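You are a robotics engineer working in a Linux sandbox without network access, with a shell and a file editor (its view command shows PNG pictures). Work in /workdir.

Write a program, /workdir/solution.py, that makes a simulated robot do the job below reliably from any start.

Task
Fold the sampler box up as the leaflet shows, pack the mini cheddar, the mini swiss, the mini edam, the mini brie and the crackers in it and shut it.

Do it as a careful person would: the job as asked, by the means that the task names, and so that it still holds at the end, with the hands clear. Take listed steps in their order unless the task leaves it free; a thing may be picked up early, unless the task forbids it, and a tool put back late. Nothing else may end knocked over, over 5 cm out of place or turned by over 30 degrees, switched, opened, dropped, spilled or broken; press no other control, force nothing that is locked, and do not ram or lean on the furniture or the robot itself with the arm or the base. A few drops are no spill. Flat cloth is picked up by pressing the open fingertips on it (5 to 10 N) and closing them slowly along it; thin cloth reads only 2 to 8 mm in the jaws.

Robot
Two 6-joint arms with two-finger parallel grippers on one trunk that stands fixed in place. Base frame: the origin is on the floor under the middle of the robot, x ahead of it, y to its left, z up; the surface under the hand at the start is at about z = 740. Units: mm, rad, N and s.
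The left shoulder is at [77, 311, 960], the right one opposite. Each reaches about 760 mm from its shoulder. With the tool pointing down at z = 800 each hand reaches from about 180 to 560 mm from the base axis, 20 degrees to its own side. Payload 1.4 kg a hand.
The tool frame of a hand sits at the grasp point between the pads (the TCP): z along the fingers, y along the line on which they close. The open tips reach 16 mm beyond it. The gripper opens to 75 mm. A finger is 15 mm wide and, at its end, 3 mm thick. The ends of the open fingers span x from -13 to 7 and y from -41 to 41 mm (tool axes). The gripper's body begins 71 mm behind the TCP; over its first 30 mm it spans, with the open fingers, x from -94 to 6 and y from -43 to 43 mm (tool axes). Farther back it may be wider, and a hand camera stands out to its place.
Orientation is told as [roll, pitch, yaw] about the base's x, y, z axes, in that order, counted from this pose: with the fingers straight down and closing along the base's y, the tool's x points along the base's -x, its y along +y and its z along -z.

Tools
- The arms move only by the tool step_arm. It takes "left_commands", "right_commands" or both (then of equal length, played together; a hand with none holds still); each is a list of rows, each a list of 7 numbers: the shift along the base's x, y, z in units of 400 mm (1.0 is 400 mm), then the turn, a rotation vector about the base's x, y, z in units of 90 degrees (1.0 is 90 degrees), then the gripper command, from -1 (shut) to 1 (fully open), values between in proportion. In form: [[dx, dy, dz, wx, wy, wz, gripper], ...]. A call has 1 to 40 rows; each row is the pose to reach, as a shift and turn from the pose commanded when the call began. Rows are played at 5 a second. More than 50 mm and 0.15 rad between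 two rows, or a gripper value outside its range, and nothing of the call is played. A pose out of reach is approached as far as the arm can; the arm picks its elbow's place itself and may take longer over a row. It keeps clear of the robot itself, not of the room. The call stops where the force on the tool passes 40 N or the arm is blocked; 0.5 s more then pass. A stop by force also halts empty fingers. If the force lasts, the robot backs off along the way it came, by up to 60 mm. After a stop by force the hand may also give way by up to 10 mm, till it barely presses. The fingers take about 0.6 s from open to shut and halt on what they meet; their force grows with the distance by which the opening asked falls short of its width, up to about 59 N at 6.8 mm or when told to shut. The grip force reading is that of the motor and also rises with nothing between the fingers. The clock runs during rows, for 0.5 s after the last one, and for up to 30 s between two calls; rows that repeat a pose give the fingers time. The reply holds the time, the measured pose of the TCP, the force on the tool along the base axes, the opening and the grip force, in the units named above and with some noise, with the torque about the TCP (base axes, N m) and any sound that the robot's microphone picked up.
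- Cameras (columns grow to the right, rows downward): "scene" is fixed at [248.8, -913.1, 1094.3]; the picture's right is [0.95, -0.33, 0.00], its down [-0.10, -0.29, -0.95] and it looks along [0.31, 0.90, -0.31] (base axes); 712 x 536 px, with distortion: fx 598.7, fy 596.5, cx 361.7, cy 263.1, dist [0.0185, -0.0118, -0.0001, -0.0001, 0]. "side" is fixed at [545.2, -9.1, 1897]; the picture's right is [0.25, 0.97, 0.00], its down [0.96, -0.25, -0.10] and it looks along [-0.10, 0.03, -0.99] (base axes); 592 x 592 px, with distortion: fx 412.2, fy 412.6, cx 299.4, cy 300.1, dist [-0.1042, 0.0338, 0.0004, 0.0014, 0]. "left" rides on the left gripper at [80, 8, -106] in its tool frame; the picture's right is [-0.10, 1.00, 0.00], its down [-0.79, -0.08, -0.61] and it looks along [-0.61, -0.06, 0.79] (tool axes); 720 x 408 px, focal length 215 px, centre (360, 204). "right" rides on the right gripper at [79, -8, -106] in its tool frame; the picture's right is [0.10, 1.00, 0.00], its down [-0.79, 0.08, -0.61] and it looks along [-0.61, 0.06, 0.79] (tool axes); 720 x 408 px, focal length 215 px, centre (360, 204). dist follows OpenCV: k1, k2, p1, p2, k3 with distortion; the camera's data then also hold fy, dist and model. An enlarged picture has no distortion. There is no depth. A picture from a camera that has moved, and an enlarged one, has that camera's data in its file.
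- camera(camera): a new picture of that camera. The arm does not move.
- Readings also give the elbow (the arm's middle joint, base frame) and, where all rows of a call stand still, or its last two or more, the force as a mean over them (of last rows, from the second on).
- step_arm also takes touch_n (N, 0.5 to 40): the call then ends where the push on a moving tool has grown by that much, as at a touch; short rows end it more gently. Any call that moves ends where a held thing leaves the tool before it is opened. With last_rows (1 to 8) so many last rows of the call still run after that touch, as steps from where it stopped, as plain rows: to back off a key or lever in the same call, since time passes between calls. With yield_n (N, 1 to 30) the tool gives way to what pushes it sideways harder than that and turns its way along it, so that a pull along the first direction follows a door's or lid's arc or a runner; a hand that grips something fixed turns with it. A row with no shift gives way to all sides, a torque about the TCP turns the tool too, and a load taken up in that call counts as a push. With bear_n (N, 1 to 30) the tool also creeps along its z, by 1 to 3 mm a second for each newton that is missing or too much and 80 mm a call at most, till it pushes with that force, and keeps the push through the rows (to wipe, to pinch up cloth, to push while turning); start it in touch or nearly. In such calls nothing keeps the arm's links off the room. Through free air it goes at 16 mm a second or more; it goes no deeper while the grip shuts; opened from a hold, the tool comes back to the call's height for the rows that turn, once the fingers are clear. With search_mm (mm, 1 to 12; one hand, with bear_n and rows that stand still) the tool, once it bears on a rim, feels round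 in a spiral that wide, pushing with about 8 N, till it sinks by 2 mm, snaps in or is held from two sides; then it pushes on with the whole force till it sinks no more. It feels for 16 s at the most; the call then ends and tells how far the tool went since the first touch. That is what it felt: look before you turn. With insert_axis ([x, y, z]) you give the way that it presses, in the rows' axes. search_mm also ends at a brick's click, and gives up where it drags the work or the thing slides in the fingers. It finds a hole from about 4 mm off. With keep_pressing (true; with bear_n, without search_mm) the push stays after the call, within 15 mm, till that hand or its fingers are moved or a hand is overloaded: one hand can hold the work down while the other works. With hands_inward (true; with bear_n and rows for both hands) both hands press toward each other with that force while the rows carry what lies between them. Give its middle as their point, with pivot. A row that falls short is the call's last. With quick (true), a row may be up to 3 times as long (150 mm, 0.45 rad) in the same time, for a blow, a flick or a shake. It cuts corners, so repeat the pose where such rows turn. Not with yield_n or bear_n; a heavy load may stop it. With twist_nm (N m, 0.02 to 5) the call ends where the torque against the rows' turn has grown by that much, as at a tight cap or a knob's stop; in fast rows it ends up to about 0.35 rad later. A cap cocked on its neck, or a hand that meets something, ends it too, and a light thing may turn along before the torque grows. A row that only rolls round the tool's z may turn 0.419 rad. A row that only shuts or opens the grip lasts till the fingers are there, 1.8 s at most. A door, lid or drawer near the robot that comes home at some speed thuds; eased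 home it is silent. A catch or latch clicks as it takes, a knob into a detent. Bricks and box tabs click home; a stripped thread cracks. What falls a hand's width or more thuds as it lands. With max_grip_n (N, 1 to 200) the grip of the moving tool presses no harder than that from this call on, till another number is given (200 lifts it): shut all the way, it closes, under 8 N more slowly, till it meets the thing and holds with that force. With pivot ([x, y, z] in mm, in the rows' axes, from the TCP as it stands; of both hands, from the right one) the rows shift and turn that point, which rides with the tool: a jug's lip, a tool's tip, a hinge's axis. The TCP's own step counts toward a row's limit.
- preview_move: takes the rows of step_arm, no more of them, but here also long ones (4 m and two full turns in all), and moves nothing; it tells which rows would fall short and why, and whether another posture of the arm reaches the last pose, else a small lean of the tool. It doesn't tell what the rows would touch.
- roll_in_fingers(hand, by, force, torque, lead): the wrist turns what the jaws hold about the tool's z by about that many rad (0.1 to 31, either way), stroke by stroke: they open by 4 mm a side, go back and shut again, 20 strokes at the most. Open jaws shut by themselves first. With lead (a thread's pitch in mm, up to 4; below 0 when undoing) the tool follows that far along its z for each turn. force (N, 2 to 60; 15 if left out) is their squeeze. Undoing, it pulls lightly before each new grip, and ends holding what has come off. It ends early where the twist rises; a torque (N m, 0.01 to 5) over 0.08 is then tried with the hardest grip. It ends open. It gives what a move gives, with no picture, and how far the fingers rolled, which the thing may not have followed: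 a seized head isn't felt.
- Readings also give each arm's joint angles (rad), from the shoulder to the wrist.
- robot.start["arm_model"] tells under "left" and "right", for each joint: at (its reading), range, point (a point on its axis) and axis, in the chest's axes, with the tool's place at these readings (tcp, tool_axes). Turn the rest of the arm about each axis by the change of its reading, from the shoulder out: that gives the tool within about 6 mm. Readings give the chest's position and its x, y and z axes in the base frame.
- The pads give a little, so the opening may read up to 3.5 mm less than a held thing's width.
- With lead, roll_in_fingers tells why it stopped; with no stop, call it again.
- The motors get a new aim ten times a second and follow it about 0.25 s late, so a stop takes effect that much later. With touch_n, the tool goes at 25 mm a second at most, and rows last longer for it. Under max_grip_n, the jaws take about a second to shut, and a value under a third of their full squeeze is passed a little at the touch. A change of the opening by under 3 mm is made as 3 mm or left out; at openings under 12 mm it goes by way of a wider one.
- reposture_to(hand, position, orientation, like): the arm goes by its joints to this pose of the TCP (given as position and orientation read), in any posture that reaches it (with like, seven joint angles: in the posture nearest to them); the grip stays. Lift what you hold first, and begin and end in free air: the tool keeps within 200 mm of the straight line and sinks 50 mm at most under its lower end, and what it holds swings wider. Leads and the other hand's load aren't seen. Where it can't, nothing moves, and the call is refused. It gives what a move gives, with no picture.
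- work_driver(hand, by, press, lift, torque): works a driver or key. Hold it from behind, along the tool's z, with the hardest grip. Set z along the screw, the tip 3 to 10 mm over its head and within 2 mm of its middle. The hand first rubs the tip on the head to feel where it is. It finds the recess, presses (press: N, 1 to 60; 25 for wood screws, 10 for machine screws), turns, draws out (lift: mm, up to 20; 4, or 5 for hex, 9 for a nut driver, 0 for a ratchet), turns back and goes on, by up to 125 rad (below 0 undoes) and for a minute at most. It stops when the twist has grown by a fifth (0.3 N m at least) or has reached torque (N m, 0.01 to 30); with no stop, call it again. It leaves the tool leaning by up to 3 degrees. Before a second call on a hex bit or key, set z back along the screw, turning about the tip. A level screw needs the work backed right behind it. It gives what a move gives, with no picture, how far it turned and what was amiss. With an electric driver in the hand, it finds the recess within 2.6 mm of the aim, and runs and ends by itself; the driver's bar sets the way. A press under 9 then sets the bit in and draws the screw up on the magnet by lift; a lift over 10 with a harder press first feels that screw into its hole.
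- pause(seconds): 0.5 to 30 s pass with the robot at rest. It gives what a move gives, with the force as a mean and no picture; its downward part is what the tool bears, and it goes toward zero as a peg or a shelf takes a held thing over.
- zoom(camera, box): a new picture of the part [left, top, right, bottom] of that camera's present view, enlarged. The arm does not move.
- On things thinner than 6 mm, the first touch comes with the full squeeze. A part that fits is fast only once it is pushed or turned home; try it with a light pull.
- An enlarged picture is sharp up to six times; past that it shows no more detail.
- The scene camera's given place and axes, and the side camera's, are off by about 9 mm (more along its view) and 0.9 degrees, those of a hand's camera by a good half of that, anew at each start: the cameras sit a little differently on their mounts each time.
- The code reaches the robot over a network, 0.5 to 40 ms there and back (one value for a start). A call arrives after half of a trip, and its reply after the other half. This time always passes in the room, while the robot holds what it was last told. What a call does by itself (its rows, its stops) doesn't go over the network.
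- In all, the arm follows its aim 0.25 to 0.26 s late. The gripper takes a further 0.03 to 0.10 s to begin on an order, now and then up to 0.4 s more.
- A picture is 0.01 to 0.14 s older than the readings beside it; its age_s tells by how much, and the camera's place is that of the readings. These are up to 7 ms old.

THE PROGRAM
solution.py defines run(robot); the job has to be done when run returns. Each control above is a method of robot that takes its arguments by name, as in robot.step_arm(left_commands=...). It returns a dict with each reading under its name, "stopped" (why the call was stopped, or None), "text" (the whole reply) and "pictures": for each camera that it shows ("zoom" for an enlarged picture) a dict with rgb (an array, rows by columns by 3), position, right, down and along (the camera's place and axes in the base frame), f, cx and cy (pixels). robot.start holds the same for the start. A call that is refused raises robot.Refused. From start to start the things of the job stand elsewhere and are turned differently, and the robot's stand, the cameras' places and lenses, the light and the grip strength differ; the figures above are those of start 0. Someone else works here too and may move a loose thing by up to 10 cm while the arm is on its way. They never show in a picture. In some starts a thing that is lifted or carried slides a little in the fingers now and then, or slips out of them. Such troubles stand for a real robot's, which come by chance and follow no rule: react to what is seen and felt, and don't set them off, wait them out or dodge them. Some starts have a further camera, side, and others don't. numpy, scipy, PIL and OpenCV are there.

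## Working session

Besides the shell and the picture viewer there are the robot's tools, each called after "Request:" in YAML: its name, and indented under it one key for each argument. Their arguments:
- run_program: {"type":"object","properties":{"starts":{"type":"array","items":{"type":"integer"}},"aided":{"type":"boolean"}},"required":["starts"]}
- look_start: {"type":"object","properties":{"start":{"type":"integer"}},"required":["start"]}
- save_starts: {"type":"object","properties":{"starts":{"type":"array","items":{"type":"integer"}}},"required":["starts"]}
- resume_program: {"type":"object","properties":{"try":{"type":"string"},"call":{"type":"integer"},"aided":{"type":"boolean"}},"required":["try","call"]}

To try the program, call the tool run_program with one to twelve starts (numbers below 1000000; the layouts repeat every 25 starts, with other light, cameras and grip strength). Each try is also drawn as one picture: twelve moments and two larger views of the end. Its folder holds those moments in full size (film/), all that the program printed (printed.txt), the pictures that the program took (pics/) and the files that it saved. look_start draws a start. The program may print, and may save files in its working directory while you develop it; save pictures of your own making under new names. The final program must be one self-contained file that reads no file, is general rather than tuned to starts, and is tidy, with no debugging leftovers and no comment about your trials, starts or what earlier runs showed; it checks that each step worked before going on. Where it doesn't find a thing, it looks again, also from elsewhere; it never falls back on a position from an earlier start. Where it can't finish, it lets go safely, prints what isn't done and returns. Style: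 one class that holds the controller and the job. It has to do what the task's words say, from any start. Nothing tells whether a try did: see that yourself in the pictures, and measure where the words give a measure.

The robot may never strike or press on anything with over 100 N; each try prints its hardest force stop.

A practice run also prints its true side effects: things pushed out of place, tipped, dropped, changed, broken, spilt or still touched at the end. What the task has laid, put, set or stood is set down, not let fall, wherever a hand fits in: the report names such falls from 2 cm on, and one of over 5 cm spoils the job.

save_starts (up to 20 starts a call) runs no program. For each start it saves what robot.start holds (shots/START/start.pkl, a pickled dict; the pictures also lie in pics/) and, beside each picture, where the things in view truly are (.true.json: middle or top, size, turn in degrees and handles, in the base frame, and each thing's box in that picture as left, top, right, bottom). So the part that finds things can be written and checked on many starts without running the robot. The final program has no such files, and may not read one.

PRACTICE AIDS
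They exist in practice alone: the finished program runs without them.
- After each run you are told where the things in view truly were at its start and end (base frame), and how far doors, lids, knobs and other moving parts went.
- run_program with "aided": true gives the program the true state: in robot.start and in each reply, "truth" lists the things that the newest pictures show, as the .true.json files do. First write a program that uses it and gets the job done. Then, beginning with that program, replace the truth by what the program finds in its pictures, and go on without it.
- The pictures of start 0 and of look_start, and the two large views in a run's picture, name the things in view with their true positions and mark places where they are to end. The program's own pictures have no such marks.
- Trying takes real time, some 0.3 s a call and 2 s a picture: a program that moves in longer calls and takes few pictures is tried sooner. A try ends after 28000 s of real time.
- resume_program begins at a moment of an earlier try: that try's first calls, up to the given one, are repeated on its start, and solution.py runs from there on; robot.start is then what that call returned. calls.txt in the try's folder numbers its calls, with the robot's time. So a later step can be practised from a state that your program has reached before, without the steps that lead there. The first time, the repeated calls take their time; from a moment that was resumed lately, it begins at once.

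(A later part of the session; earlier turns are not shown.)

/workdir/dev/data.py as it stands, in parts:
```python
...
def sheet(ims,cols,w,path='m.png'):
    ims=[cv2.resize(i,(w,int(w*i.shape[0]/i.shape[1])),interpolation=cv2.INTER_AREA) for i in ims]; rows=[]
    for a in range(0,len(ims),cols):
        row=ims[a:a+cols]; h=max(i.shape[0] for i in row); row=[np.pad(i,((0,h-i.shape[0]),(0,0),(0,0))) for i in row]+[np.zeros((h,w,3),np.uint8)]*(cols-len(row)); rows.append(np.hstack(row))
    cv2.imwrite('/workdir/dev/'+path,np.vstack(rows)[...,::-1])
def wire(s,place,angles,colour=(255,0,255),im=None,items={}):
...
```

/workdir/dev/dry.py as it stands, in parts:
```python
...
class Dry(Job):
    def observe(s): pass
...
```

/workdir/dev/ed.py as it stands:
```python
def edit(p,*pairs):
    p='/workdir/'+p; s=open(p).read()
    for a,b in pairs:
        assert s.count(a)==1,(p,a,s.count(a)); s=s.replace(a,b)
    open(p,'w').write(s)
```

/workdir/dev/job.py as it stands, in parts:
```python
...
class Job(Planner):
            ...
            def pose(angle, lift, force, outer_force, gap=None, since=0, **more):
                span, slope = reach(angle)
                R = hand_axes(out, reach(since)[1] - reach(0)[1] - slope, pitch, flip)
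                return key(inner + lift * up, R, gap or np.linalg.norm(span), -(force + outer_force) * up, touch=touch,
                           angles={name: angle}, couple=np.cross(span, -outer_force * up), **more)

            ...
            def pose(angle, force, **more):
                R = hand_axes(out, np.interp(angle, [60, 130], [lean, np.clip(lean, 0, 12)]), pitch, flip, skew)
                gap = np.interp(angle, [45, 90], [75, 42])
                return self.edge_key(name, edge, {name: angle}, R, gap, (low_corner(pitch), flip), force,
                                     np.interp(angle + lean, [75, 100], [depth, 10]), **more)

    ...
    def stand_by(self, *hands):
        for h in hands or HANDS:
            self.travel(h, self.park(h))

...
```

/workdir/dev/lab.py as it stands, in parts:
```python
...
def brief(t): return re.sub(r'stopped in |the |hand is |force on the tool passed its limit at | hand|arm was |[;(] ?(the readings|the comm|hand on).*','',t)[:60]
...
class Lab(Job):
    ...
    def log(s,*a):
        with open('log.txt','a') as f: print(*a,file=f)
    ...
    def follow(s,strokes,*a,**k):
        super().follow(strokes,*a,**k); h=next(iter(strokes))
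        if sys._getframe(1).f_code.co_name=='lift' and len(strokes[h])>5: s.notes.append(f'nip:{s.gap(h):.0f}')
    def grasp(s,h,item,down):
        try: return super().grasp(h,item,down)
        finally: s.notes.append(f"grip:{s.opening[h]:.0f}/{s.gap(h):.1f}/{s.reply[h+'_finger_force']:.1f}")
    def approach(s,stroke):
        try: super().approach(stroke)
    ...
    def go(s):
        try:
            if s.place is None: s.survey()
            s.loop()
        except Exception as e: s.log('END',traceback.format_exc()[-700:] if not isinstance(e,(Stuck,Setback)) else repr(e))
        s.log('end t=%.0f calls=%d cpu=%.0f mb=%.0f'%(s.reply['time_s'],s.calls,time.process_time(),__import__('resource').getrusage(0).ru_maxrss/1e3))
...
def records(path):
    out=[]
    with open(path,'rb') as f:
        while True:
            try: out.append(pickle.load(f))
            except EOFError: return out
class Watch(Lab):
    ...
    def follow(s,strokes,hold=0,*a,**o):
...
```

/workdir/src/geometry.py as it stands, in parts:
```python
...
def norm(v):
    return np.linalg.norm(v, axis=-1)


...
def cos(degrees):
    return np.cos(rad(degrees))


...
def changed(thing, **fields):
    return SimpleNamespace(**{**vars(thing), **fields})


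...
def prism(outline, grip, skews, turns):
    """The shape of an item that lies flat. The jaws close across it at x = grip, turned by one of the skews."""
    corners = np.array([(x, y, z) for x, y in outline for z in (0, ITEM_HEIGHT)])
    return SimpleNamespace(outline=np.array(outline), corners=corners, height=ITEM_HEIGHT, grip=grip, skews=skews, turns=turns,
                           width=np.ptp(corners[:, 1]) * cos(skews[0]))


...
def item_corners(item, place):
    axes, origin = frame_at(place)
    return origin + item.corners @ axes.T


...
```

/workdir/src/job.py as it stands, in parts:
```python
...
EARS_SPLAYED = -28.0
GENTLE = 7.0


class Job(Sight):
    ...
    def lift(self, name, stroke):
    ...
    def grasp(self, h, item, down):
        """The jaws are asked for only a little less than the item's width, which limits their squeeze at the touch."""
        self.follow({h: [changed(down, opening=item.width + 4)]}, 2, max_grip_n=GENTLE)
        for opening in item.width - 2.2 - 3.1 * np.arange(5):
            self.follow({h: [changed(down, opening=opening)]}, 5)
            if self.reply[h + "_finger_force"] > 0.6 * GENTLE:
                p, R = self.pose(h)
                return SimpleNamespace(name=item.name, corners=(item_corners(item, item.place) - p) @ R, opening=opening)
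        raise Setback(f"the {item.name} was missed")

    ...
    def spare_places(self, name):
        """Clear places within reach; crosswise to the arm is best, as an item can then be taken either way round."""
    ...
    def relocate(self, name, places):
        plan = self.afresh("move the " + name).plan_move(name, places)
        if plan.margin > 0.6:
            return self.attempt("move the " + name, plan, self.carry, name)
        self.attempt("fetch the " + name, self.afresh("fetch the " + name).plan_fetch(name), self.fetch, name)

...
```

```bash
cd /workdir
cat > /tmp/e5.py <<'EOF'
import sys; sys.path.insert(0,'/workdir/dev')
from ed import edit
edit('src/geometry.py',("width=np.ptp(corners[:, 1]) * cos(skews[0]))","width=np.ptp(corners[:, 1]))"))
edit('src/job.py',
("GENTLE = 7.0\n","GENTLE = 4.0\n"),
('''        """The jaws are asked for only a little less than the item's width, which limits their squeeze at the touch."""
        self.follow({h: [changed(down, opening=item.width + 4)]}, 2, max_grip_n=GENTLE)
        for opening in item.width - 2.2 - 3.1 * np.arange(5):
            self.follow({h: [changed(down, opening=opening)]}, 5)
            if self.reply[h + "_finger_force"] > 0.6 * GENTLE:
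                p, R = self.pose(h)
                return SimpleNamespace(name=item.name, corners=(item_corners(item, item.place) - p) @ R, opening=opening)
''','''        """The jaws close a little more each time, till they squeeze gently; a limit on their force would be passed at the touch."""
        for opening in item.width - 0.7 * np.arange(9):
            self.follow({h: [changed(down, opening=opening + wider) for wider in (4, 4, 4, 0)]}, 3, max_grip_n=200)
            if self.reply[h + "_finger_force"] > GENTLE:
                p, R = self.pose(h)
                return SimpleNamespace(name=item.name, corners=(item_corners(item, item.place) - p) @ R, opening=opening)
        self.follow({h: [down]}, 3)
'''))
edit('dev/lab.py',
("""        if sys._getframe(1).f_code.co_name=='lift' and""","""        if sys._getframe(1).f_code.co_name=='grasp': s.notes.append(f"{s.opening[h]:.1f}/{s.gap(h):.1f}/{s.reply[h+'_finger_force']:.1f}")
        if sys._getframe(1).f_code.co_name=='lift' and"""),
("""    def grasp(s,h,item,down):
        try: return super().grasp(h,item,down)
        finally: s.notes.append(f"grip:{s.opening[h]:.0f}/{s.gap(h):.1f}/{s.reply[h+'_finger_force']:.1f}")
""",""))
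EOF
python /tmp/e5.py; cat > solution.py <<'EOF'
import sys; sys.path.insert(0,'/workdir/dev')
from lab import *
class Carry(Lab):
    k=0; fresh=False
    def work(s):
        s.mark=s.calls
        if not s.fresh: s.observe()
        s.k+=1; s.fresh=False; s.tried={}
        if s.k>18: return False
        name=['crackers','edam','crackers','brie','crackers','cheddar'][s.k%6]
        if name not in s.items: return True
        here=s.items[name].place
        s.relocate(name,{p:c+.006*abs(norm(p[:2]-here[:2])-100)+s.chance.uniform(0,.5) for p,c in s.spare_places(name).items()})
        s.log('   ',*s.notes); s.notes=[]; s.fresh=True
        return True
    def finish(s,stroke,*a,**k): s.stand_by(stroke.hand) if s.k%6==0 else None
def run(robot):
    Carry(robot).go()
EOF
```

```text
(no output)
```

Request:
run_program:
  starts: [4,8,9,12]
  aided: true

```text
start 4: the program ran to its end; ended at 752 s after 841 calls; force stops 0; side effects: mini crackers broken; picture: runs/100_start4/film.png
truly, at the start (base frame, mm): sampler box middle [392.0, 36.0, 741.0], turned 165.0 degrees; mini cheddar middle [291.0, 276.0, 751.0], turned 15.0 degrees; sampler box inside top [392.0, 35.0, 743.0], turned 165.0 degrees; mini swiss middle [380.0, -432.0, 751.0], turned 154.0 degrees; mini edam middle [574.0, 333.0, 751.0], turned -131.0 degrees; mini brie middle [375.0, 422.0, 751.0], turned -151.0 degrees; crackers middle [361.0, -566.0, 751.0], turned 76.0 degrees; sampler box right front ear middle [306.0, 191.0, 741.0], turned to -0.0 degrees (shut 90.0, open 0.0); sampler box right side middle [273.0, 68.0, 741.0], turned to 0.0 degrees (shut 90.0, open 0.0); sampler box back wall middle [359.0, -88.0, 741.0], turned to -0.0 degrees (shut 90.0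, open 0.0); sampler box lid middle [328.0, -207.0, 741.0], turned to 0.0 degrees (shut 90.0, open 0.0); sampler box right back ear middle [240.0, -56.0, 741.0], turned to 0.0 degrees (shut 90.0, open 0.0); sampler box right lid wing middle [218.0, -181.0, 741.0], turned to 0.0 degrees (shut 90.0, open 0.0); sampler box front wall middle [425.0, 160.0, 741.0], turned to -0.0 degrees (shut 90.0, open 0.0); sampler box wall top middle [432.0, 189.0, 741.0], turned to -0.0 degrees (shut 90.0, open 0.0); sampler box inner wall middle [440.0, 218.0, 741.0], turned to -0.0 degrees (shut 90.0, open 0.0)
truly, at the end (base frame, mm): sampler box middle [392.0, 36.0, 741.0], turned 165.0 degrees; mini cheddar middle [338.0, 397.0, 751.0], turned -72.0 degrees; sampler box inside top [392.0, 35.0, 743.0], turned 165.0 degrees; mini swiss middle [380.0, -432.0, 751.0], turned 154.0 degrees; mini edam middle [496.0, 334.0, 751.0], turned -92.0 degrees; mini brie middle [509.0, 513.0, 751.0], turned 146.0 degrees; crackers middle [404.0, -576.0, 751.0], turned -132.0 degrees; sampler box lid flap middle [298.0, -321.0, 741.0], turned to 0.0 degrees (shut 90.0, open 0.0); sampler box lid middle [328.0, -207.0, 741.0], turned to 0.0 degrees (shut 90.0, open 0.0); sampler box right front ear middle [306.0, 191.0, 741.0], turned to -0.0 degrees (shut 90.0, open 0.0); sampler box left lid wing middle [436.0, -239.0, 741.0], turned to 0.0 degrees (shut 90.0, open 0.0); sampler box right lid wing middle [218.0, -181.0, 741.0], turned to 0.0 degrees (shut 90.0, open 0.0); sampler box inner wall middle [440.0, 218.0, 741.0], turned to -0.0 degrees (shut 90.0, open 0.0); sampler box wall top middle [432.0, 189.0, 741.0], turned to -0.0 degrees (shut 90.0, open 0.0); sampler box front wall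 middle [425.0, 160.0, 741.0], turned to -0.0 degrees (shut 90.0, open 0.0); sampler box back wall middle [359.0, -88.0, 741.0], turned to -0.0 degrees (shut 90.0, open 0.0)
truly, parts that move: sampler box right front ear turns from 90 (shut) to 0 (open) degrees: -0 at the start, -0 to -0 on the way, -0 at the end; sampler box right side turns from 90 (shut) to 0 (open) degrees: 0 at the start, 0 to 0 on the way, 0 at the end; sampler box back wall turns from 90 (shut) to 0 (open) degrees: -0 at the start, -0 to -0 on the way, -0 at the end; sampler box lid turns from 90 (shut) to 0 (open) degrees: 0 at the start, 0 to 0 on the way, 0 at the end; sampler box right back ear turns from 90 (shut) to 0 (open) degrees: 0 at the start, 0 to 0 on the way, 0 at the end; sampler box right lid wing turns from 90 (shut) to 0 (open) degrees: 0 at the start, 0 to 0 on the way, 0 at the end; sampler box front wall turns from 90 (shut) to 0 (open) degrees: -0 at the start, -0 to -0 on the way, -0 at the end; sampler box wall top turns from 90 (shut) to 0 (open) degrees: -0 at the start, -0 to -0 on the way, -0 at the end

start 8: the program ran to its end; ended at 666 s after 818 calls; force stops 0; side effects: mini crackers broken; picture: runs/100_start8/film.png
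truly, at the start (base frame, mm): sampler box middle [376.0, 71.0, 741.0], turned 155.0 degrees; mini cheddar middle [320.0, 360.0, 751.0], turned 96.0 degrees; sampler box inside top [375.0, 70.0, 743.0], turned 155.0 degrees; mini swiss middle [484.0, -437.0, 751.0], turned 38.0 degrees; mini edam middle [554.0, 335.0, 751.0], turned -91.0 degrees; mini brie middle [475.0, 460.0, 751.0], turned 157.0 degrees; crackers middle [380.0, -440.0, 751.0], turned -18.0 degrees; sampler box right front ear middle [317.0, 238.0, 741.0], turned to -0.0 degrees (shut 90.0, open 0.0); sampler box front wall middle [429.0, 188.0, 741.0], turned to -0.0 degrees (shut 90.0, open 0.0); sampler box wall top middle [442.0, 215.0, 741.0], turned to -0.0 degrees (shut 90.0, open 0.0); sampler box right side middle [264.0, 123.0, 741.0], turned to 0.0 degrees (shut 90.0, open 0.0); sampler box inner wall middle [454.0, 242.0, 741.0], turned to -0.0 degrees (shut 90.0, open 0.0); sampler box left front ear middle [541.0, 136.0, 741.0], turned to -0.0 degrees (shut 90.0, open 0.0); sampler box lid flap middle [222.0, -265.0, 741.0], turned to 0.0 degrees (shut 90.0, open 0.0); sampler box right back ear middle [211.0, 6.0, 741.0], turned to 0.0 degrees (shut 90.0, open 0.0); sampler box left side middle [488.0, 20.0, 741.0], turned to 0.0 degrees (shut 90.0, open 0.0)
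truly, at the end (base frame, mm): sampler box middle [376.0, 71.0, 741.0], turned 155.0 degrees; mini cheddar middle [359.0, 389.0, 751.0], turned 107.0 degrees; sampler box inside top [375.0, 70.0, 743.0], turned 155.0 degrees; mini swiss middle [484.0, -437.0, 751.0], turned 38.0 degrees; mini edam middle [511.0, 324.0, 751.0], turned -89.0 degrees; mini brie middle [527.0, 503.0, 751.0], turned -67.0 degrees; crackers middle [309.0, -460.0, 751.0], turned 61.0 degrees; sampler box lid flap middle [222.0, -265.0, 741.0], turned to 0.0 degrees (shut 90.0, open 0.0); sampler box right front ear middle [317.0, 238.0, 741.0], turned to -0.0 degrees (shut 90.0, open 0.0); sampler box inner wall middle [454.0, 242.0, 741.0], turned to -0.0 degrees (shut 90.0, open 0.0); sampler box left lid wing middle [373.0, -207.0, 741.0], turned to 0.0 degrees (shut 90.0, open 0.0); sampler box wall top middle [442.0, 215.0, 741.0], turned to -0.0 degrees (shut 90.0, open 0.0); sampler box front wall middle [429.0, 188.0, 741.0], turned to -0.0 degrees (shut 90.0, open 0.0); sampler box lid middle [271.0, -157.0, 741.0], turned to 0.0 degrees (shut 90.0, open 0.0); sampler box right side middle [264.0, 123.0, 741.0], turned to 0.0 degrees (shut 90.0, open 0.0); sampler box right lid wing middle [167.0, -113.0, 741.0], turned to 0.0 degrees (shut 90.0, open 0.0)
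truly, parts that move: sampler box right front ear turns from 90 (shut) to 0 (open) degrees: -0 at the start, -0 to -0 on the way, -0 at the end; sampler box front wall turns from 90 (shut) to 0 (open) degrees: -0 at the start, -0 to -0 on the way, -0 at the end; sampler box wall top turns from 90 (shut) to 0 (open) degrees: -0 at the start, -0 to -0 on the way, -0 at the end; sampler box right side turns from 90 (shut) to 0 (open) degrees: 0 at the start, 0 to 0 on the way, 0 at the end; sampler box inner wall turns from 90 (shut) to 0 (open) degrees: -0 at the start, -0 to -0 on the way, -0 at the end; sampler box left front ear turns from 90 (shut) to 0 (open) degrees: -0 at the start, -0 to -0 on the way, -0 at the end; sampler box lid flap turns from 90 (shut) to 0 (open) degrees: 0 at the start, 0 to 0 on the way, 0 at the end; sampler box right back ear turns from 90 (shut) to 0 (open) degrees: 0 at the start, 0 to 0 on the way, 0 at the end

start 9: the program ran to its end; ended at 727 s after 860 calls; force stops 0; side effects: mini crackers broken; picture: runs/100_start9/film.png
truly, at the start (base frame, mm): sampler box middle [490.0, 57.0, 741.0], turned -171.0 degrees; mini cheddar middle [504.0, 468.0, 751.0], turned -63.0 degrees; sampler box inside top [490.0, 56.0, 743.0], turned -171.0 degrees; mini swiss middle [416.0, -429.0, 751.0], turned 102.0 degrees; mini edam middle [402.0, 340.0, 751.0], turned 66.0 degrees; mini brie middle [787.0, 362.0, 751.0], turned 114.0 degrees; crackers middle [608.0, -464.0, 751.0], turned -58.0 degrees; sampler box right lid wing middle [418.0, -212.0, 741.0], turned to 0.0 degrees (shut 90.0, open 0.0); sampler box lid flap middle [548.0, -308.0, 741.0], turned to 0.0 degrees (shut 90.0, open 0.0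); sampler box inner wall middle [461.0, 242.0, 741.0], turned to 0.0 degrees (shut 90.0, open 0.0); sampler box lid middle [530.0, -191.0, 741.0], turned to 0.0 degrees (shut 90.0, open 0.0); sampler box right front ear middle [349.0, 164.0, 741.0], turned to -0.0 degrees (shut 90.0, open 0.0); sampler box right back ear middle [389.0, -88.0, 741.0], turned to 0.0 degrees (shut 90.0, open 0.0); sampler box wall top middle [465.0, 213.0, 741.0], turned to -0.0 degrees (shut 90.0, open 0.0); sampler box front wall middle [470.0, 184.0, 741.0], turned to -0.0 degrees (shut 90.0, open 0.0)
truly, at the end (base frame, mm): sampler box middle [490.0, 57.0, 741.0], turned -171.0 degrees; mini cheddar middle [492.0, 562.0, 751.0], turned -59.0 degrees; sampler box inside top [490.0, 56.0, 743.0], turned -171.0 degrees; mini swiss middle [416.0, -429.0, 751.0], turned 102.0 degrees; mini edam middle [430.0, 370.0, 751.0], turned 101.0 degrees; mini brie middle [540.0, 458.0, 751.0], turned -73.0 degrees; crackers middle [619.0, -459.0, 751.0], turned -61.0 degrees; sampler box right lid wing middle [418.0, -212.0, 741.0], turned to 0.0 degrees (shut 90.0, open 0.0); sampler box inner wall middle [461.0, 242.0, 741.0], turned to 0.0 degrees (shut 90.0, open 0.0); sampler box right front ear middle [349.0, 164.0, 741.0], turned to -0.0 degrees (shut 90.0, open 0.0); sampler box wall top middle [465.0, 213.0, 741.0], turned to -0.0 degrees (shut 90.0, open 0.0); sampler box lid flap middle [548.0, -308.0, 741.0], turned to 0.0 degrees (shut 90.0, open 0.0); sampler box front wall middle [470.0, 184.0, 741.0], turned to -0.0 degrees (shut 90.0, open 0.0); sampler box lid middle [530.0, -191.0, 741.0], turned to 0.0 degrees (shut 90.0, open 0.0); sampler box right back ear middle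 [389.0, -88.0, 741.0], turned to 0.0 degrees (shut 90.0, open 0.0)
truly, parts that move: sampler box right lid wing turns from 90 (shut) to 0 (open) degrees: 0 at the start, 0 to 0 on the way, 0 at the end; sampler box lid flap turns from 90 (shut) to 0 (open) degrees: 0 at the start, 0 to 0 on the way, 0 at the end; sampler box inner wall turns from 90 (shut) to 0 (open) degrees: 0 at the start, 0 to 0 on the way, 0 at the end; sampler box lid turns from 90 (shut) to 0 (open) degrees: 0 at the start, 0 to 0 on the way, 0 at the end; sampler box right front ear turns from 90 (shut) to 0 (open) degrees: -0 at the start, -0 to -0 on the way, -0 at the end; sampler box right back ear turns from 90 (shut) to 0 (open) degrees: 0 at the start, 0 to 0 on the way, 0 at the end; sampler box wall top turns from 90 (shut) to 0 (open) degrees: -0 at the start, -0 to -0 on the way, -0 at the end; sampler box front wall turns from 90 (shut) to 0 (open) degrees: -0 at the start, -0 to -0 on the way, -0 at the end

start 12: the program ran to its end; ended at 753 s after 876 calls; force stops 0; side effects: mini crackers broken; picture: runs/100_start12/film.png
truly, at the start (base frame, mm): sampler box middle [369.0, 131.0, 741.0], turned -165.0 degrees; mini cheddar middle [345.0, 432.0, 751.0], turned -4.0 degrees; sampler box inside top [369.0, 129.0, 743.0], turned -165.0 degrees; mini swiss middle [311.0, -275.0, 751.0], turned -152.0 degrees; mini edam middle [326.0, 520.0, 751.0], turned 56.0 degrees; mini brie middle [459.0, 601.0, 751.0], turned 132.0 degrees; crackers middle [448.0, -350.0, 751.0], turned 170.0 degrees; sampler box inner wall middle [319.0, 311.0, 741.0], turned to 0.0 degrees (shut 90.0, open 0.0); sampler box wall top middle [327.0, 283.0,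 741.0], turned to -0.0 degrees (shut 90.0, open 0.0); sampler box front wall middle [335.0, 254.0, 741.0], turned to -0.0 degrees (shut 90.0, open 0.0); sampler box right front ear middle [217.0, 221.0, 741.0], turned to -0.0 degrees (shut 90.0, open 0.0); sampler box left front ear middle [454.0, 286.0, 741.0], turned to -0.0 degrees (shut 90.0, open 0.0); sampler box lid flap middle [467.0, -226.0, 741.0], turned to 0.0 degrees (shut 90.0, open 0.0); sampler box right lid wing middle [328.0, -145.0, 741.0], turned to 0.0 degrees (shut 90.0, open 0.0); sampler box right side middle [250.0, 98.0, 741.0], turned to 0.0 degrees (shut 90.0, open 0.0); sampler box left side middle [488.0, 163.0, 741.0], turned to 0.0 degrees (shut 90.0, open 0.0)
truly, at the end (base frame, mm): sampler box middle [369.0, 131.0, 741.0], turned -165.0 degrees; mini cheddar middle [366.0, 494.0, 751.0], turned 122.0 degrees; sampler box inside top [369.0, 129.0, 743.0], turned -165.0 degrees; mini swiss middle [267.0, -237.0, 751.0], turned -153.0 degrees; mini edam middle [274.0, 592.0, 751.0], turned 145.0 degrees; mini brie middle [400.0, 655.0, 751.0], turned 138.0 degrees; crackers middle [337.0, -349.0, 751.0], turned 89.0 degrees; sampler box inner wall middle [319.0, 311.0, 741.0], turned to 0.0 degrees (shut 90.0, open 0.0); sampler box wall top middle [327.0, 283.0, 741.0], turned to -0.0 degrees (shut 90.0, open 0.0); sampler box front wall middle [335.0, 254.0, 741.0], turned to -0.0 degrees (shut 90.0, open 0.0); sampler box right front ear middle [217.0, 221.0, 741.0], turned to -0.0 degrees (shut 90.0, open 0.0); sampler box left front ear middle [454.0, 286.0, 741.0], turned to -0.0 degrees (shut 90.0, open 0.0); sampler box right lid wing middle [328.0, -145.0, 741.0], turned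 to 0.0 degrees (shut 90.0, open 0.0); sampler box lid flap middle [467.0, -226.0, 741.0], turned to 0.0 degrees (shut 90.0, open 0.0); sampler box right side middle [250.0, 98.0, 741.0], turned to 0.0 degrees (shut 90.0, open 0.0); sampler box left side middle [488.0, 163.0, 741.0], turned to 0.0 degrees (shut 90.0, open 0.0)
truly, parts that move: sampler box inner wall turns from 90 (shut) to 0 (open) degrees: 0 at the start, 0 to 0 on the way, 0 at the end; sampler box wall top turns from 90 (shut) to 0 (open) degrees: -0 at the start, -0 to -0 on the way, -0 at the end; sampler box front wall turns from 90 (shut) to 0 (open) degrees: -0 at the start, -0 to -0 on the way, -0 at the end; sampler box right front ear turns from 90 (shut) to 0 (open) degrees: -0 at the start, -0 to -0 on the way, -0 at the end; sampler box left front ear turns from 90 (shut) to 0 (open) degrees: -0 at the start, -0 to -0 on the way, -0 at the end; sampler box lid flap turns from 90 (shut) to 0 (open) degrees: 0 at the start, 0 to 0 on the way, 0 at the end; sampler box right lid wing turns from 90 (shut) to 0 (open) degrees: 0 at the start, 0 to 0 on the way, 0 at the end; sampler box right side turns from 90 (shut) to 0 (open) degrees: 0 at the start, 0 to 0 on the way, 0 at the end
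```

```bash
cd /workdir; for d in runs/100_start*; do echo "== $d"; awk '/^@/{printf "\n%s", $0; next} {printf " %s",$0}' $d/log.txt | sed -E 's/ t=[0-9]+//; s/pla=\[[^]]*\],//g; s/\| [lr][0-9.]+ gri=\S+//; s/gri=\S+//; s/move the //; s/\[fix[^]]*\]+//g; s/ +/ /g' | cut -c1-240; done
```

```text
== runs/100_start12
 survey (375,130,195) errors 14 1.9 table 214.0 ->
@64 edam 4.4 l4.1 [85 STOP row 7 (left): held thing left tool] 46.0/45.9/52.5
@101 crackers 4.3 r4.8 42.0/42.2/0.1 41.3/41.5/2.3 40.6/41.1/3.5 39.9/40.5/9.8
@140 brie 4.5 l2.7 48.0/48.6/4.0 47.3/48.3/7.0
@181 crackers 4.5 r4.5 SETBACK 218 crackers was missed relocate/carry/grasp 42.0/42.2/0.0 41.3/41.5/2.0 40.6/41.1/3.6 [204 heard: crack] [204 STOP row 7 (right): held thing left tool] 39.9/40.1/0.1 39.2/39.1/0.1 38.5/38.1/0.0 37.8/38.1/0.0 
@234 cheddar 4.4 l2.9 40.0/40.5/0.1 [261 STOP row 7 (left): held thing left tool] 39.3/39.4/53.3
@283 crackers 4.5 r3.1 SETBACK 316 crackers was missed relocate/carry/grasp 42.0/42.2/0.2 41.3/41.1/0.2 40.6/41.1/0.0 39.9/40.1/0.1 39.2/39.1/0.1 38.5/38.1/0.0 37.8/38.1/0.1 37.1/37.1/0.1 36.4/36.0/0.0 66.0/66.0/0.0 ->
@332 edam 3.9 l2.9 [355 STOP row 7 (left): held thing left tool] 46.0/45.9/52.8
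@377 crackers 4.5 r4.5 SETBACK 412 crackers was missed relocate/carry/grasp 42.0/42.2/0.1 41.3/41.1/0.1 40.6/41.1/0.0 39.9/40.1/0.0 39.2/39.1/0.1 38.5/38.1/0.1 37.8/38.1/0.0 37.1/37.1/0.1 36.4/36.0/0.1 66.0/66.0/0.0 -> goods: swiss off 58
@428 brie 4.4 l4.1 48.0/48.3/3.1 [455 STOP row 7 (left): held thing left tool] 47.3/47.3/53.4
@479 crackers 4.5 r4.6 SETBACK 508 crackers was missed relocate/carry/grasp 42.0/42.2/0.1 41.3/41.1/0.1 40.6/41.1/0.0 39.9/40.1/0.1 39.2/39.1/0.1 38.5/38.1/0.1 37.8/38.1/0.0 37.1/37.1/0.2 36.4/36.0/0.1 66.0/66.0/0.0 ->
@524 cheddar 4.4 l5.1 40.0/40.1/1.8 39.3/39.8/5.1
@573 crackers 4.5 r4.7 SETBACK 606 crackers was missed relocate/carry/grasp 42.0/42.2/0.0 41.3/41.1/0.1 40.6/41.1/0.1 39.9/40.1/0.1 39.2/39.1/0.1 38.5/38.1/0.1 37.8/38.1/0.1 37.1/37.1/0.1 36.4/36.0/0.1 66.0/66.0/0.1 ->
@622 edam 4.5 l3.0 46.0/46.6/2.6 45.3/46.2/6.8
@653 crackers 4.4 r3.9 SETBACK 682 crackers was missed relocate/carry/grasp 42.0/42.2/0.1 41.3/41.1/0.1 40.6/41.1/0.1 39.9/40.1/0.1 39.2/39.1/0.1 38.5/38.1/0.2 37.8/38.1/0.0 37.1/37.1/0.0 36.4/36.0/0.1 66.0/66.0/0.1 ->
@698 brie 4.3 l2.4 48.0/48.3/3.4 47.3/47.9/4.1
@737 crackers 4.4 r3.9 SETBACK 772 crackers was missed relocate/carry/grasp 42.0/42.2/0.1 41.3/41.1/0.1 40.6/41.1/0.0 39.9/40.1/0.0 39.2/39.1/0.0 38.5/38.1/0.1 37.8/38.1/0.0 37.1/37.1/0.1 36.4/36.0/0.0 66.0/66.0/0.1 ->
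@788 cheddar 4.5 l4.6 40.0/40.1/0.7 39.3/39.8/4.1
@827 crackers 4.4 r4.6 SETBACK 854 crackers was missed relocate/carry/grasp 42.0/42.2/0.0 41.3/41.1/0.1 40.6/41.1/0.0 39.9/40.1/0.1 39.2/39.1/0.0 38.5/38.1/0.1 37.8/38.1/0.0 37.1/37.1/0.1 36.4/36.0/0.1 66.0/66.0/0.0 -> end t=750 calls=876 c
== runs/100_start4
 survey (394,33,165) errors 13 1.9 table 210.0 -> goods: 7 views
@64 edam 4.2 l3.7 46.0/46.5/2.5 45.3/46.2/7.1
@118 crackers 4.4 r5.0 42.0/42.0/0.6 41.3/41.4/2.3 40.6/41.0/3.9 39.9/40.9/4.8
@155 brie 4.4 l3.5 48.0/48.3/3.1 47.3/48.3/4.8
@194 crackers 4.5 r4.7 42.0/42.0/0.7 41.3/41.4/2.3 40.6/41.0/4.0 39.9/40.9/5.0
@235 cheddar 3.9 l2.1 40.0/40.1/0.1 39.3/39.9/4.6
@266 crackers 4.5 r2.7 42.0/42.0/0.0 41.3/41.4/2.2 40.6/41.0/3.7 39.9/40.9/4.5
@309 edam 4.3 l4.3 46.0/46.7/4.2
@344 crackers 4.4 r4.7 SETBACK 347 crackers has moved relocate/carry/arrive/confirm/confirm -> goods: 10 views crackers off 99
@359 brie 4.4 l3.3 48.0/48.5/4.0 47.3/48.5/4.9
@418 crackers 4.5 r5.4 42.0/41.8/2.1 41.3/40.5/9.0
@459 cheddar 4.4 l5.2 40.0/40.5/0.1 39.3/40.1/2.9 38.6/39.9/6.1
@498 crackers 4.4 r4.7 SETBACK 535 crackers was missed relocate/carry/grasp 42.0/42.4/0.1 41.3/41.6/0.7 40.6/41.2/3.1 [521 heard: crack] [521 STOP row 7 (right): held thing left tool] 39.9/39.5/0.1 39.2/39.5/0.1 38.5/38.6/0.0 37.8/37.6/0.0 
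@551 edam 4.1 l3.2 [settle 4] 46.0/46.5/4.0 45.3/46.5/7.2
@598 crackers 4.4 r4.2 SETBACK 633 crackers was missed relocate/carry/grasp 42.0/41.6/0.1 41.3/41.6/0.0 40.6/40.7/0.1 39.9/39.5/0.2 39.2/39.5/0.1 38.5/38.6/0.0 37.8/37.6/0.1 37.1/36.7/0.1 36.4/36.7/0.1 66.0/65.5/0.1 ->
@649 brie 4.0 l2.5 48.0/48.5/0.0 [674 STOP row 7 (left): held thing left tool] 47.3/47.3/56.3
@692 crackers 4.4 r3.9 SETBACK 723 crackers was missed relocate/carry/grasp 42.0/41.6/0.0 41.3/41.6/0.0 40.6/40.7/0.0 39.9/39.5/0.0 39.2/39.5/0.1 38.5/38.6/0.1 37.8/37.6/0.1 37.1/36.7/0.1 36.4/36.7/0.1 66.0/65.5/0.1 ->
@739 cheddar 4.4 l5.0 40.0/40.5/0.0 39.3/40.1/3.0 38.6/39.9/6.3
@786 crackers 4.5 r4.6 SETBACK 819 crackers was missed relocate/carry/grasp 42.0/41.6/0.0 41.3/41.6/0.0 40.6/40.7/0.0 39.9/39.5/0.1 39.2/39.5/0.0 38.5/38.6/0.0 37.8/37.6/0.1 37.1/36.7/0.0 36.4/36.7/0.1 66.0/65.5/0.0 -> end t=750 calls=841 c
== runs/100_start8
 survey (366,76,156) errors 11 2.6 table 198.0 ->
@64 edam 4.2 l3.5 [settle 3] 46.0/46.4/2.2 45.3/46.4/6.9
@103 crackers 4.4 r4.6 SETBACK 106 crackers has moved relocate/carry/arrive/confirm/confirm -> goods: crackers off 52
@118 brie 4.5 l5.0 48.0/48.3/0.0 [143 STOP row 7 (left): held thing left tool] 47.3/47.5/53.5
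@165 crackers 4.3 r5.4 42.0/42.2/0.0 41.3/41.4/2.5 40.6/41.0/4.2
@202 cheddar 4.3 l3.1 40.0/40.3/0.6 [217 STOP row 7 (left): held thing left tool] 39.3/39.1/51.3
@241 crackers 4.5 r5.1 42.0/42.2/0.1 41.3/41.8/3.3 [256 STOP row 7 (right): held thing left tool] 40.6/40.3/9.7
@280 edam 4.4 l2.9 46.0/46.4/3.1 45.3/46.4/6.6
@315 crackers 4.4 r5.3 SETBACK 332 row 11 (right): held thing left tool relocate/carry/set_down/travel/play 42.0/41.8/1.5 41.3/41.4/3.0 40.6/41.0/4.4 [332 STOP row 11 (right): held thing left tool] -> goods: crackers off 72
@348 brie 4.4 l5.8 48.0/48.3/2.9 47.3/48.3/4.9
@395 crackers 4.4 r4.0 SETBACK 428 crackers was missed relocate/carry/grasp 42.0/41.8/2.0 [408 STOP row 7 (right): held thing left tool] 41.3/41.4/2.8 40.6/41.0/3.6 [414 heard: crack] [414 STOP row 7 (right): held thing left tool] 39.9/40.3
@444 cheddar 4.4 l4.4 40.0/40.3/0.2 39.3/39.9/4.0 38.6/39.9/10.5
@481 crackers 4.5 r4.0 SETBACK 516 crackers was missed relocate/carry/grasp 42.0/42.6/0.2 41.3/41.4/0.1 40.6/40.3/0.1 39.9/40.3/0.1 39.2/39.5/0.1 38.5/38.4/0.1 37.8/37.2/0.5 37.1/37.2/0.1 36.4/36.5/0.6 66.0/66.5/0.1 ->
@532 edam 4.5 l3.3 [555 STOP row 7 (left): held thing left tool] 46.0/46.0/51.4
@579 crackers 4.4 r4.0 SETBACK 610 crackers was missed relocate/carry/grasp 42.0/42.6/0.1 41.3/41.4/0.1 40.6/40.3/0.1 39.9/40.3/0.0 39.2/39.5/0.0 38.5/38.4/0.1 37.8/37.2/0.1 37.1/37.2/0.1 36.4/36.5/0.2 66.0/66.5/0.1 ->
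@626 brie 4.4 l3.2 48.0/48.6/2.4 [653 STOP row 7 (left): held thing left tool] 47.3/47.5/53.6
@675 crackers 4.4 r3.9 SETBACK 702 crackers was missed relocate/carry/grasp 42.0/42.6/0.0 41.3/41.4/0.0 40.6/40.3/0.0 39.9/39.5/0.1 39.2/39.5/0.0 38.5/38.4/0.1 37.8/37.2/0.1 37.1/37.2/0.0 36.4/36.5/0.5 66.0/66.5/0.1 ->
@718 cheddar 4.5 l3.8 40.0/40.7/0.1 [739 STOP row 7 (left): held thing left tool] 39.3/39.1/51.0
@759 crackers 4.4 r3.9 SETBACK 794 crackers was missed relocate/carry/grasp 42.0/42.6/0.0 41.3/41.4/0.1 40.6/40.7/0.0 39.9/39.5/0.0 39.2/39.5/0.0 38.5/38.4/0.1 37.8/37.6/0.0 37.1/37.6/0.1 36.4/36.5/0.1 66.0/66.5/0.1 -> end t=664 calls=818 c
== runs/100_start9
 survey (482,57,189) errors 14 1.9 table 302.0 ->
@64 edam 4.4 l5.8 46.0/46.6/3.1 45.3/46.4/6.6
@105 crackers 3.9 r3.1 SETBACK 144 crackers was missed relocate/carry/grasp [settle 8] 42.0/42.0/0.1 [124 STOP row 7 (right): held thing left tool] 41.3/41.6/2.2 40.6/41.2/3.9 [130 heard: crack] [130 STOP row 7 (right): held thing left tool
@160 fetch the brie 2.9 l2.5 goa=[550_343___2],han=[55__0] SETBACK 183 held off its way relocate/fetch/approach/approach [settle 16] ->
@193 crackers 3.8 r3.1 SETBACK 228 crackers was missed relocate/carry/grasp 42.0/41.6/0.0 41.3/41.6/0.4 40.6/40.8/0.2 39.9/39.6/0.1 39.2/39.6/0.0 38.5/38.8/0.1 37.8/37.6/0.2 37.1/37.0/1.2 36.4/36.6/3.2 66.0/65.6/0.0 ->
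@238 cheddar 4.4 l3.6 SETBACK 267 row 1 (left): held thing left tool relocate/carry/set_down/travel/play 40.0/40.0/0.4 39.3/39.8/4.4 [267 STOP row 1 (left): held thing left tool] -> goods: cheddar off 8
@277 crackers 3.8 r2.7 SETBACK 320 crackers was missed relocate/carry/grasp [settle 8] 42.0/41.6/0.1 41.3/41.6/0.0 40.6/40.6/0.4 39.9/39.6/0.0 39.2/39.6/0.1 38.5/38.6/0.0 37.8/37.6/0.0 37.1/37.6/0.1 36.4/36.6/0.0 66.0/65.6/0.1 ->
@330 edam 4.4 l3.4 [347 STOP row 7 (left): held thing left tool] 46.0/45.6/50.9
@369 crackers 3.5 r1.6 SETBACK 404 crackers was missed relocate/carry/grasp [settle 13] 42.0/41.6/0.0 41.3/41.6/0.0 40.6/40.6/0.1 39.9/39.6/0.0 39.2/39.6/0.1 38.5/38.6/0.0 37.8/37.6/0.1 37.1/37.6/0.0 36.4/36.6/0.1 66.0/65.6/0.0 ->
@420 fetch the brie 2.9 l2.5 goa=[550_343___2],han=[55__0] [settle 5]
@445 crackers 3.7 r3.9 SETBACK 480 crackers was missed relocate/carry/grasp 42.0/41.6/0.0 41.3/41.6/0.0 40.6/40.6/0.1 39.9/39.6/0.0 39.2/39.4/0.1 38.5/38.2/0.1 37.8/38.2/0.1 37.1/37.2/0.2 36.4/36.0/0.0 66.0/66.0/0.1 -> goods: brie off 13
@496 cheddar 4.4 l2.8 40.0/40.4/0.0 [517 STOP row 7 (left): held thing left tool] 39.3/39.2/51.6
@537 crackers 3.6 r3.9 SETBACK 572 crackers was missed relocate/carry/grasp 42.0/42.0/0.0 41.3/41.2/0.0 40.6/40.0/0.1 39.9/40.0/0.0 39.2/39.2/0.1 38.5/38.0/0.1 37.8/38.0/0.0 37.1/37.2/0.0 36.4/36.0/0.1 66.0/66.0/0.0 ->
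@588 edam 4.4 l5.0 [609 STOP row 7 (left): held thing left tool] 46.0/45.6/51.2
@623 crackers 3.6 r3.9 SETBACK 658 crackers was missed relocate/carry/grasp 42.0/42.0/0.0 41.3/41.2/0.1 40.6/40.0/0.0 39.9/40.0/0.1 39.2/39.2/0.0 38.5/38.0/0.1 37.8/38.0/0.1 37.1/37.2/0.1 36.4/36.0/0.2 66.0/66.0/0.1 ->
@674 brie 4.3 l3.2 48.0/48.4/5.2
@713 crackers 3.6 r3.9 SETBACK 748 crackers was missed relocate/carry/grasp 42.0/42.0/0.1 41.3/41.0/0.0 40.6/41.0/0.1 39.9/39.8/0.0 39.2/38.8/0.1 38.5/38.8/0.0 37.8/37.8/0.0 37.1/36.8/0.0 36.4/35.8/0.1 66.0/66.0/0.6 -> goods: brie off 7
@764 cheddar 4.3 l4.5 40.0/40.2/0.4 39.3/39.8/4.1
@803 crackers 3.6 r3.9 SETBACK 838 crackers was missed relocate/carry/grasp [settle 7] 42.0/41.8/0.1 41.3/41.8/0.0 40.6/40.8/0.0 39.9/39.6/0.0 39.2/39.6/0.1 38.5/38.6/0.0 37.8/37.4/0.1 37.1/37.2/0.1 36.4/36.2/0.0 66.0/66.0/0.1 -> end t=725 
```

```bash
cd /workdir/dev
cat > t_h.py <<'EOF'
from lab import *
def show(run,h,a,b):
    M=[m for m in records(f'/workdir/runs/{run}/moves.pkl') if a<=m['n']<=b]; print(run)
    for m in M:
        x=m[h]; print('  ',m['n'],(x['pose'][0]+15*x['pose'][1][:,2]-TABLE*UP).round(1),'q',np.degrees(x['q']).round(1),'trim',np.degrees(x['trim']).round(1),'F',x['F'])
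show('100_start9','right',369,388); show('099_start4','right',305,328);show('099_start4','left',350,374)
EOF
python t_h.py
```

```text
100_start9
   369 [ 287.8 -386.2  264.9] q [-36.1 -17.  112.   65.7  60.3 -45.7] trim [ 0.3  0.3 -0.1 -0.1 -0.   0. ] F [0.6 0.4 0.2]
   371 [ 629.9 -454.2   41.7] q [-12.5  66.6  40.2  53.2 113.   51.5] trim [0. 0. 0. 0. 0. 0.] F [-4.6  0.9 -0.2]
   374 [ 599.5 -464.    21.5] q [-13.6  67.6  45.9  44.7 110.3  44.7] trim [-0.1 -0.  -1.1  0.4 -0.1 -0.1] F [1.  0.5 0.7]
   376 [ 613.3 -462.2   42.6] q [-13.2  66.5  44.8  44.  110.7  44.6] trim [-0.1 -0.6 -1.3 -0.1  0.1 -0.2] F [ 0.7 -0.1 -1.4]
   378 [ 600.3 -462.7   25. ] q [-13.2  67.   46.3  44.1 111.2  44.6] trim [-0.  -0.4 -0.6  0.   0.2 -0.2] F [ 1.5 -0.2  0.8]
   380 [ 616.4 -465.9   45.1] q [-13.2  66.6  44.1  43.7 110.6  44.8] trim [-0.  -0.5 -1.   0.  -0.  -0.2] F [-4.4  1.   1.7]
   382 [ 595.  -458.8   21.7] q [-13.2  67.1  47.   44.8 110.5  44.7] trim [-0.  -0.5  0.2  0.7 -0.1 -0.1] F [ 1.2 -0.1  0.7]
   384 [ 609.9 -465.5   13.2] q [-13.3  68.1  47.8  40.1 110.6  44.8] trim [-0.  -0.6 -0.8  0.3 -0.1 -0.1] F [-1.1  0.   0.9]
   386 [ 608.8 -464.9   12.4] q [-13.4  68.3  47.9  39.7 110.8  44.8] trim [-0.   0.  -0.5 -0.   0.1 -0.1] F [-3.   0.2  1. ]
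   388 [ 608.2 -464.1   10.1] q [-13.4  68.4  47.9  39.7 110.8  44.8] trim [-0.   0.  -0.5 -0.   0.1 -0.1] F [-1.6  0.1  0.3]
099_start4
   305 [ 287.1 -384.   267.7] q [-35.3 -16.7 110.8  69.   59.7 -43.7] trim [ 0.2 -0.2  0.1 -0.2 -0.2 -0.1] F [ 0.5 -0.8  0.5]
   313 [ 569.1 -217.7   41.4] q [ 11.2  56.8  58.1  64.8  89.7 -94.7] trim [0. 0. 0. 0. 0. 0.] F [-3.7 -0.3  1.1]
   316 [ 555.3 -258.6   26.2] q [ 10.7  60.5  58.5  61.6  89.7 -92.4] trim [-0.4  0.3 -1.3  0.9 -0.  -0.2] F [0.4 0.1 0.2]
   318 [ 557.2 -250.3   31.7] q [ 11.   60.   58.7  61.1  89.2 -92.1] trim [-0.2 -0.3 -1.2  0.4 -0.   0. ] F [ 3.3  0.5 -0.1]
   320 [ 559.6 -253.7   34.8] q [ 11.2  59.5  58.6  60.9  89.7 -92.1] trim [-0.  -0.6 -1.2  0.3  0.2 -0. ] F [ 3.1  0.3 -0.5]
   322 [ 556.3 -251.9   29.9] q [ 11.4  59.7  59.2  60.7  89.7 -92.3] trim [ 0.1 -0.4 -1.2  0.3  0.2 -0. ] F [1.7 0.4 0.6]
   324 [ 563.6 -253.8   39.5] q [ 11.   59.6  57.7  61.2  89.8 -92.3] trim [-0.  -0.3 -1.7  0.7  0.2 -0.1] F [-3.6  0.1  0.2]
   326 [ 557.4 -251.9    5.7] q [ 11.   61.9  60.5  57.1  89.5 -92.3] trim [-0.1 -0.2 -1.   0.6  0.2 -0.1] F [0.8 0.  1. ]
   328 [ 557.7 -253.1    3.4] q [ 10.9  62.4  60.8  56.5  89.4 -92.2] trim [-0.2  0.1 -1.   0.2  0.1 -0.1] F [-2.8 -0.3  1. ]
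099_start4
   350 [279.  387.  272.8] q [-36.5 -17.3 111.1  71.4  60.7 -45.5] trim [ 0.2  0.2  0.2  0.  -0.2  0.3] F [ 0.7 -0.1  0.6]
   360 [394.7 106.2 192.2] q [24.7 13.8 95.6 53.2 90.2  1.6] trim [0. 0. 0. 0. 0. 0.] F [-3.1  1.7 -0.8]
   365 [268.7 392.6 274.6] q [-35.5 -16.7 110.6  70.8  61.  -45.1] trim [0. 0. 0. 0. 0. 0.] F [1.2 0.2 0.6]
   367 [572.6 278.   42. ] q [  4.4  61.6  49.2  73.2  90.9 -94.3] trim [0. 0. 0. 0. 0. 0.] F [-4.8  0.7 -0.2]
   370 [566.6 313.5  29.3] q [  3.6  63.2  52.9  65.7  90.9 -93.8] trim [-0.4  0.  -0.8 -0.6  0.  -0.1] F [ 0.4 -1.1  0.5]
   372 [566.8 306.7  32.4] q [  4.   63.3  52.6  65.8  90.9 -93.7] trim [-0.2 -0.  -0.9 -0.1  0.  -0.1] F [-4.1  0.6 -0.2]
   374 [567.5 307.8  36.8] q [  4.2  63.3  51.5  67.   90.8 -94.3] trim [ 0.  -0.  -1.   0.4  0.  -0.1] F [-0.6 -0.2 -1. ]
```

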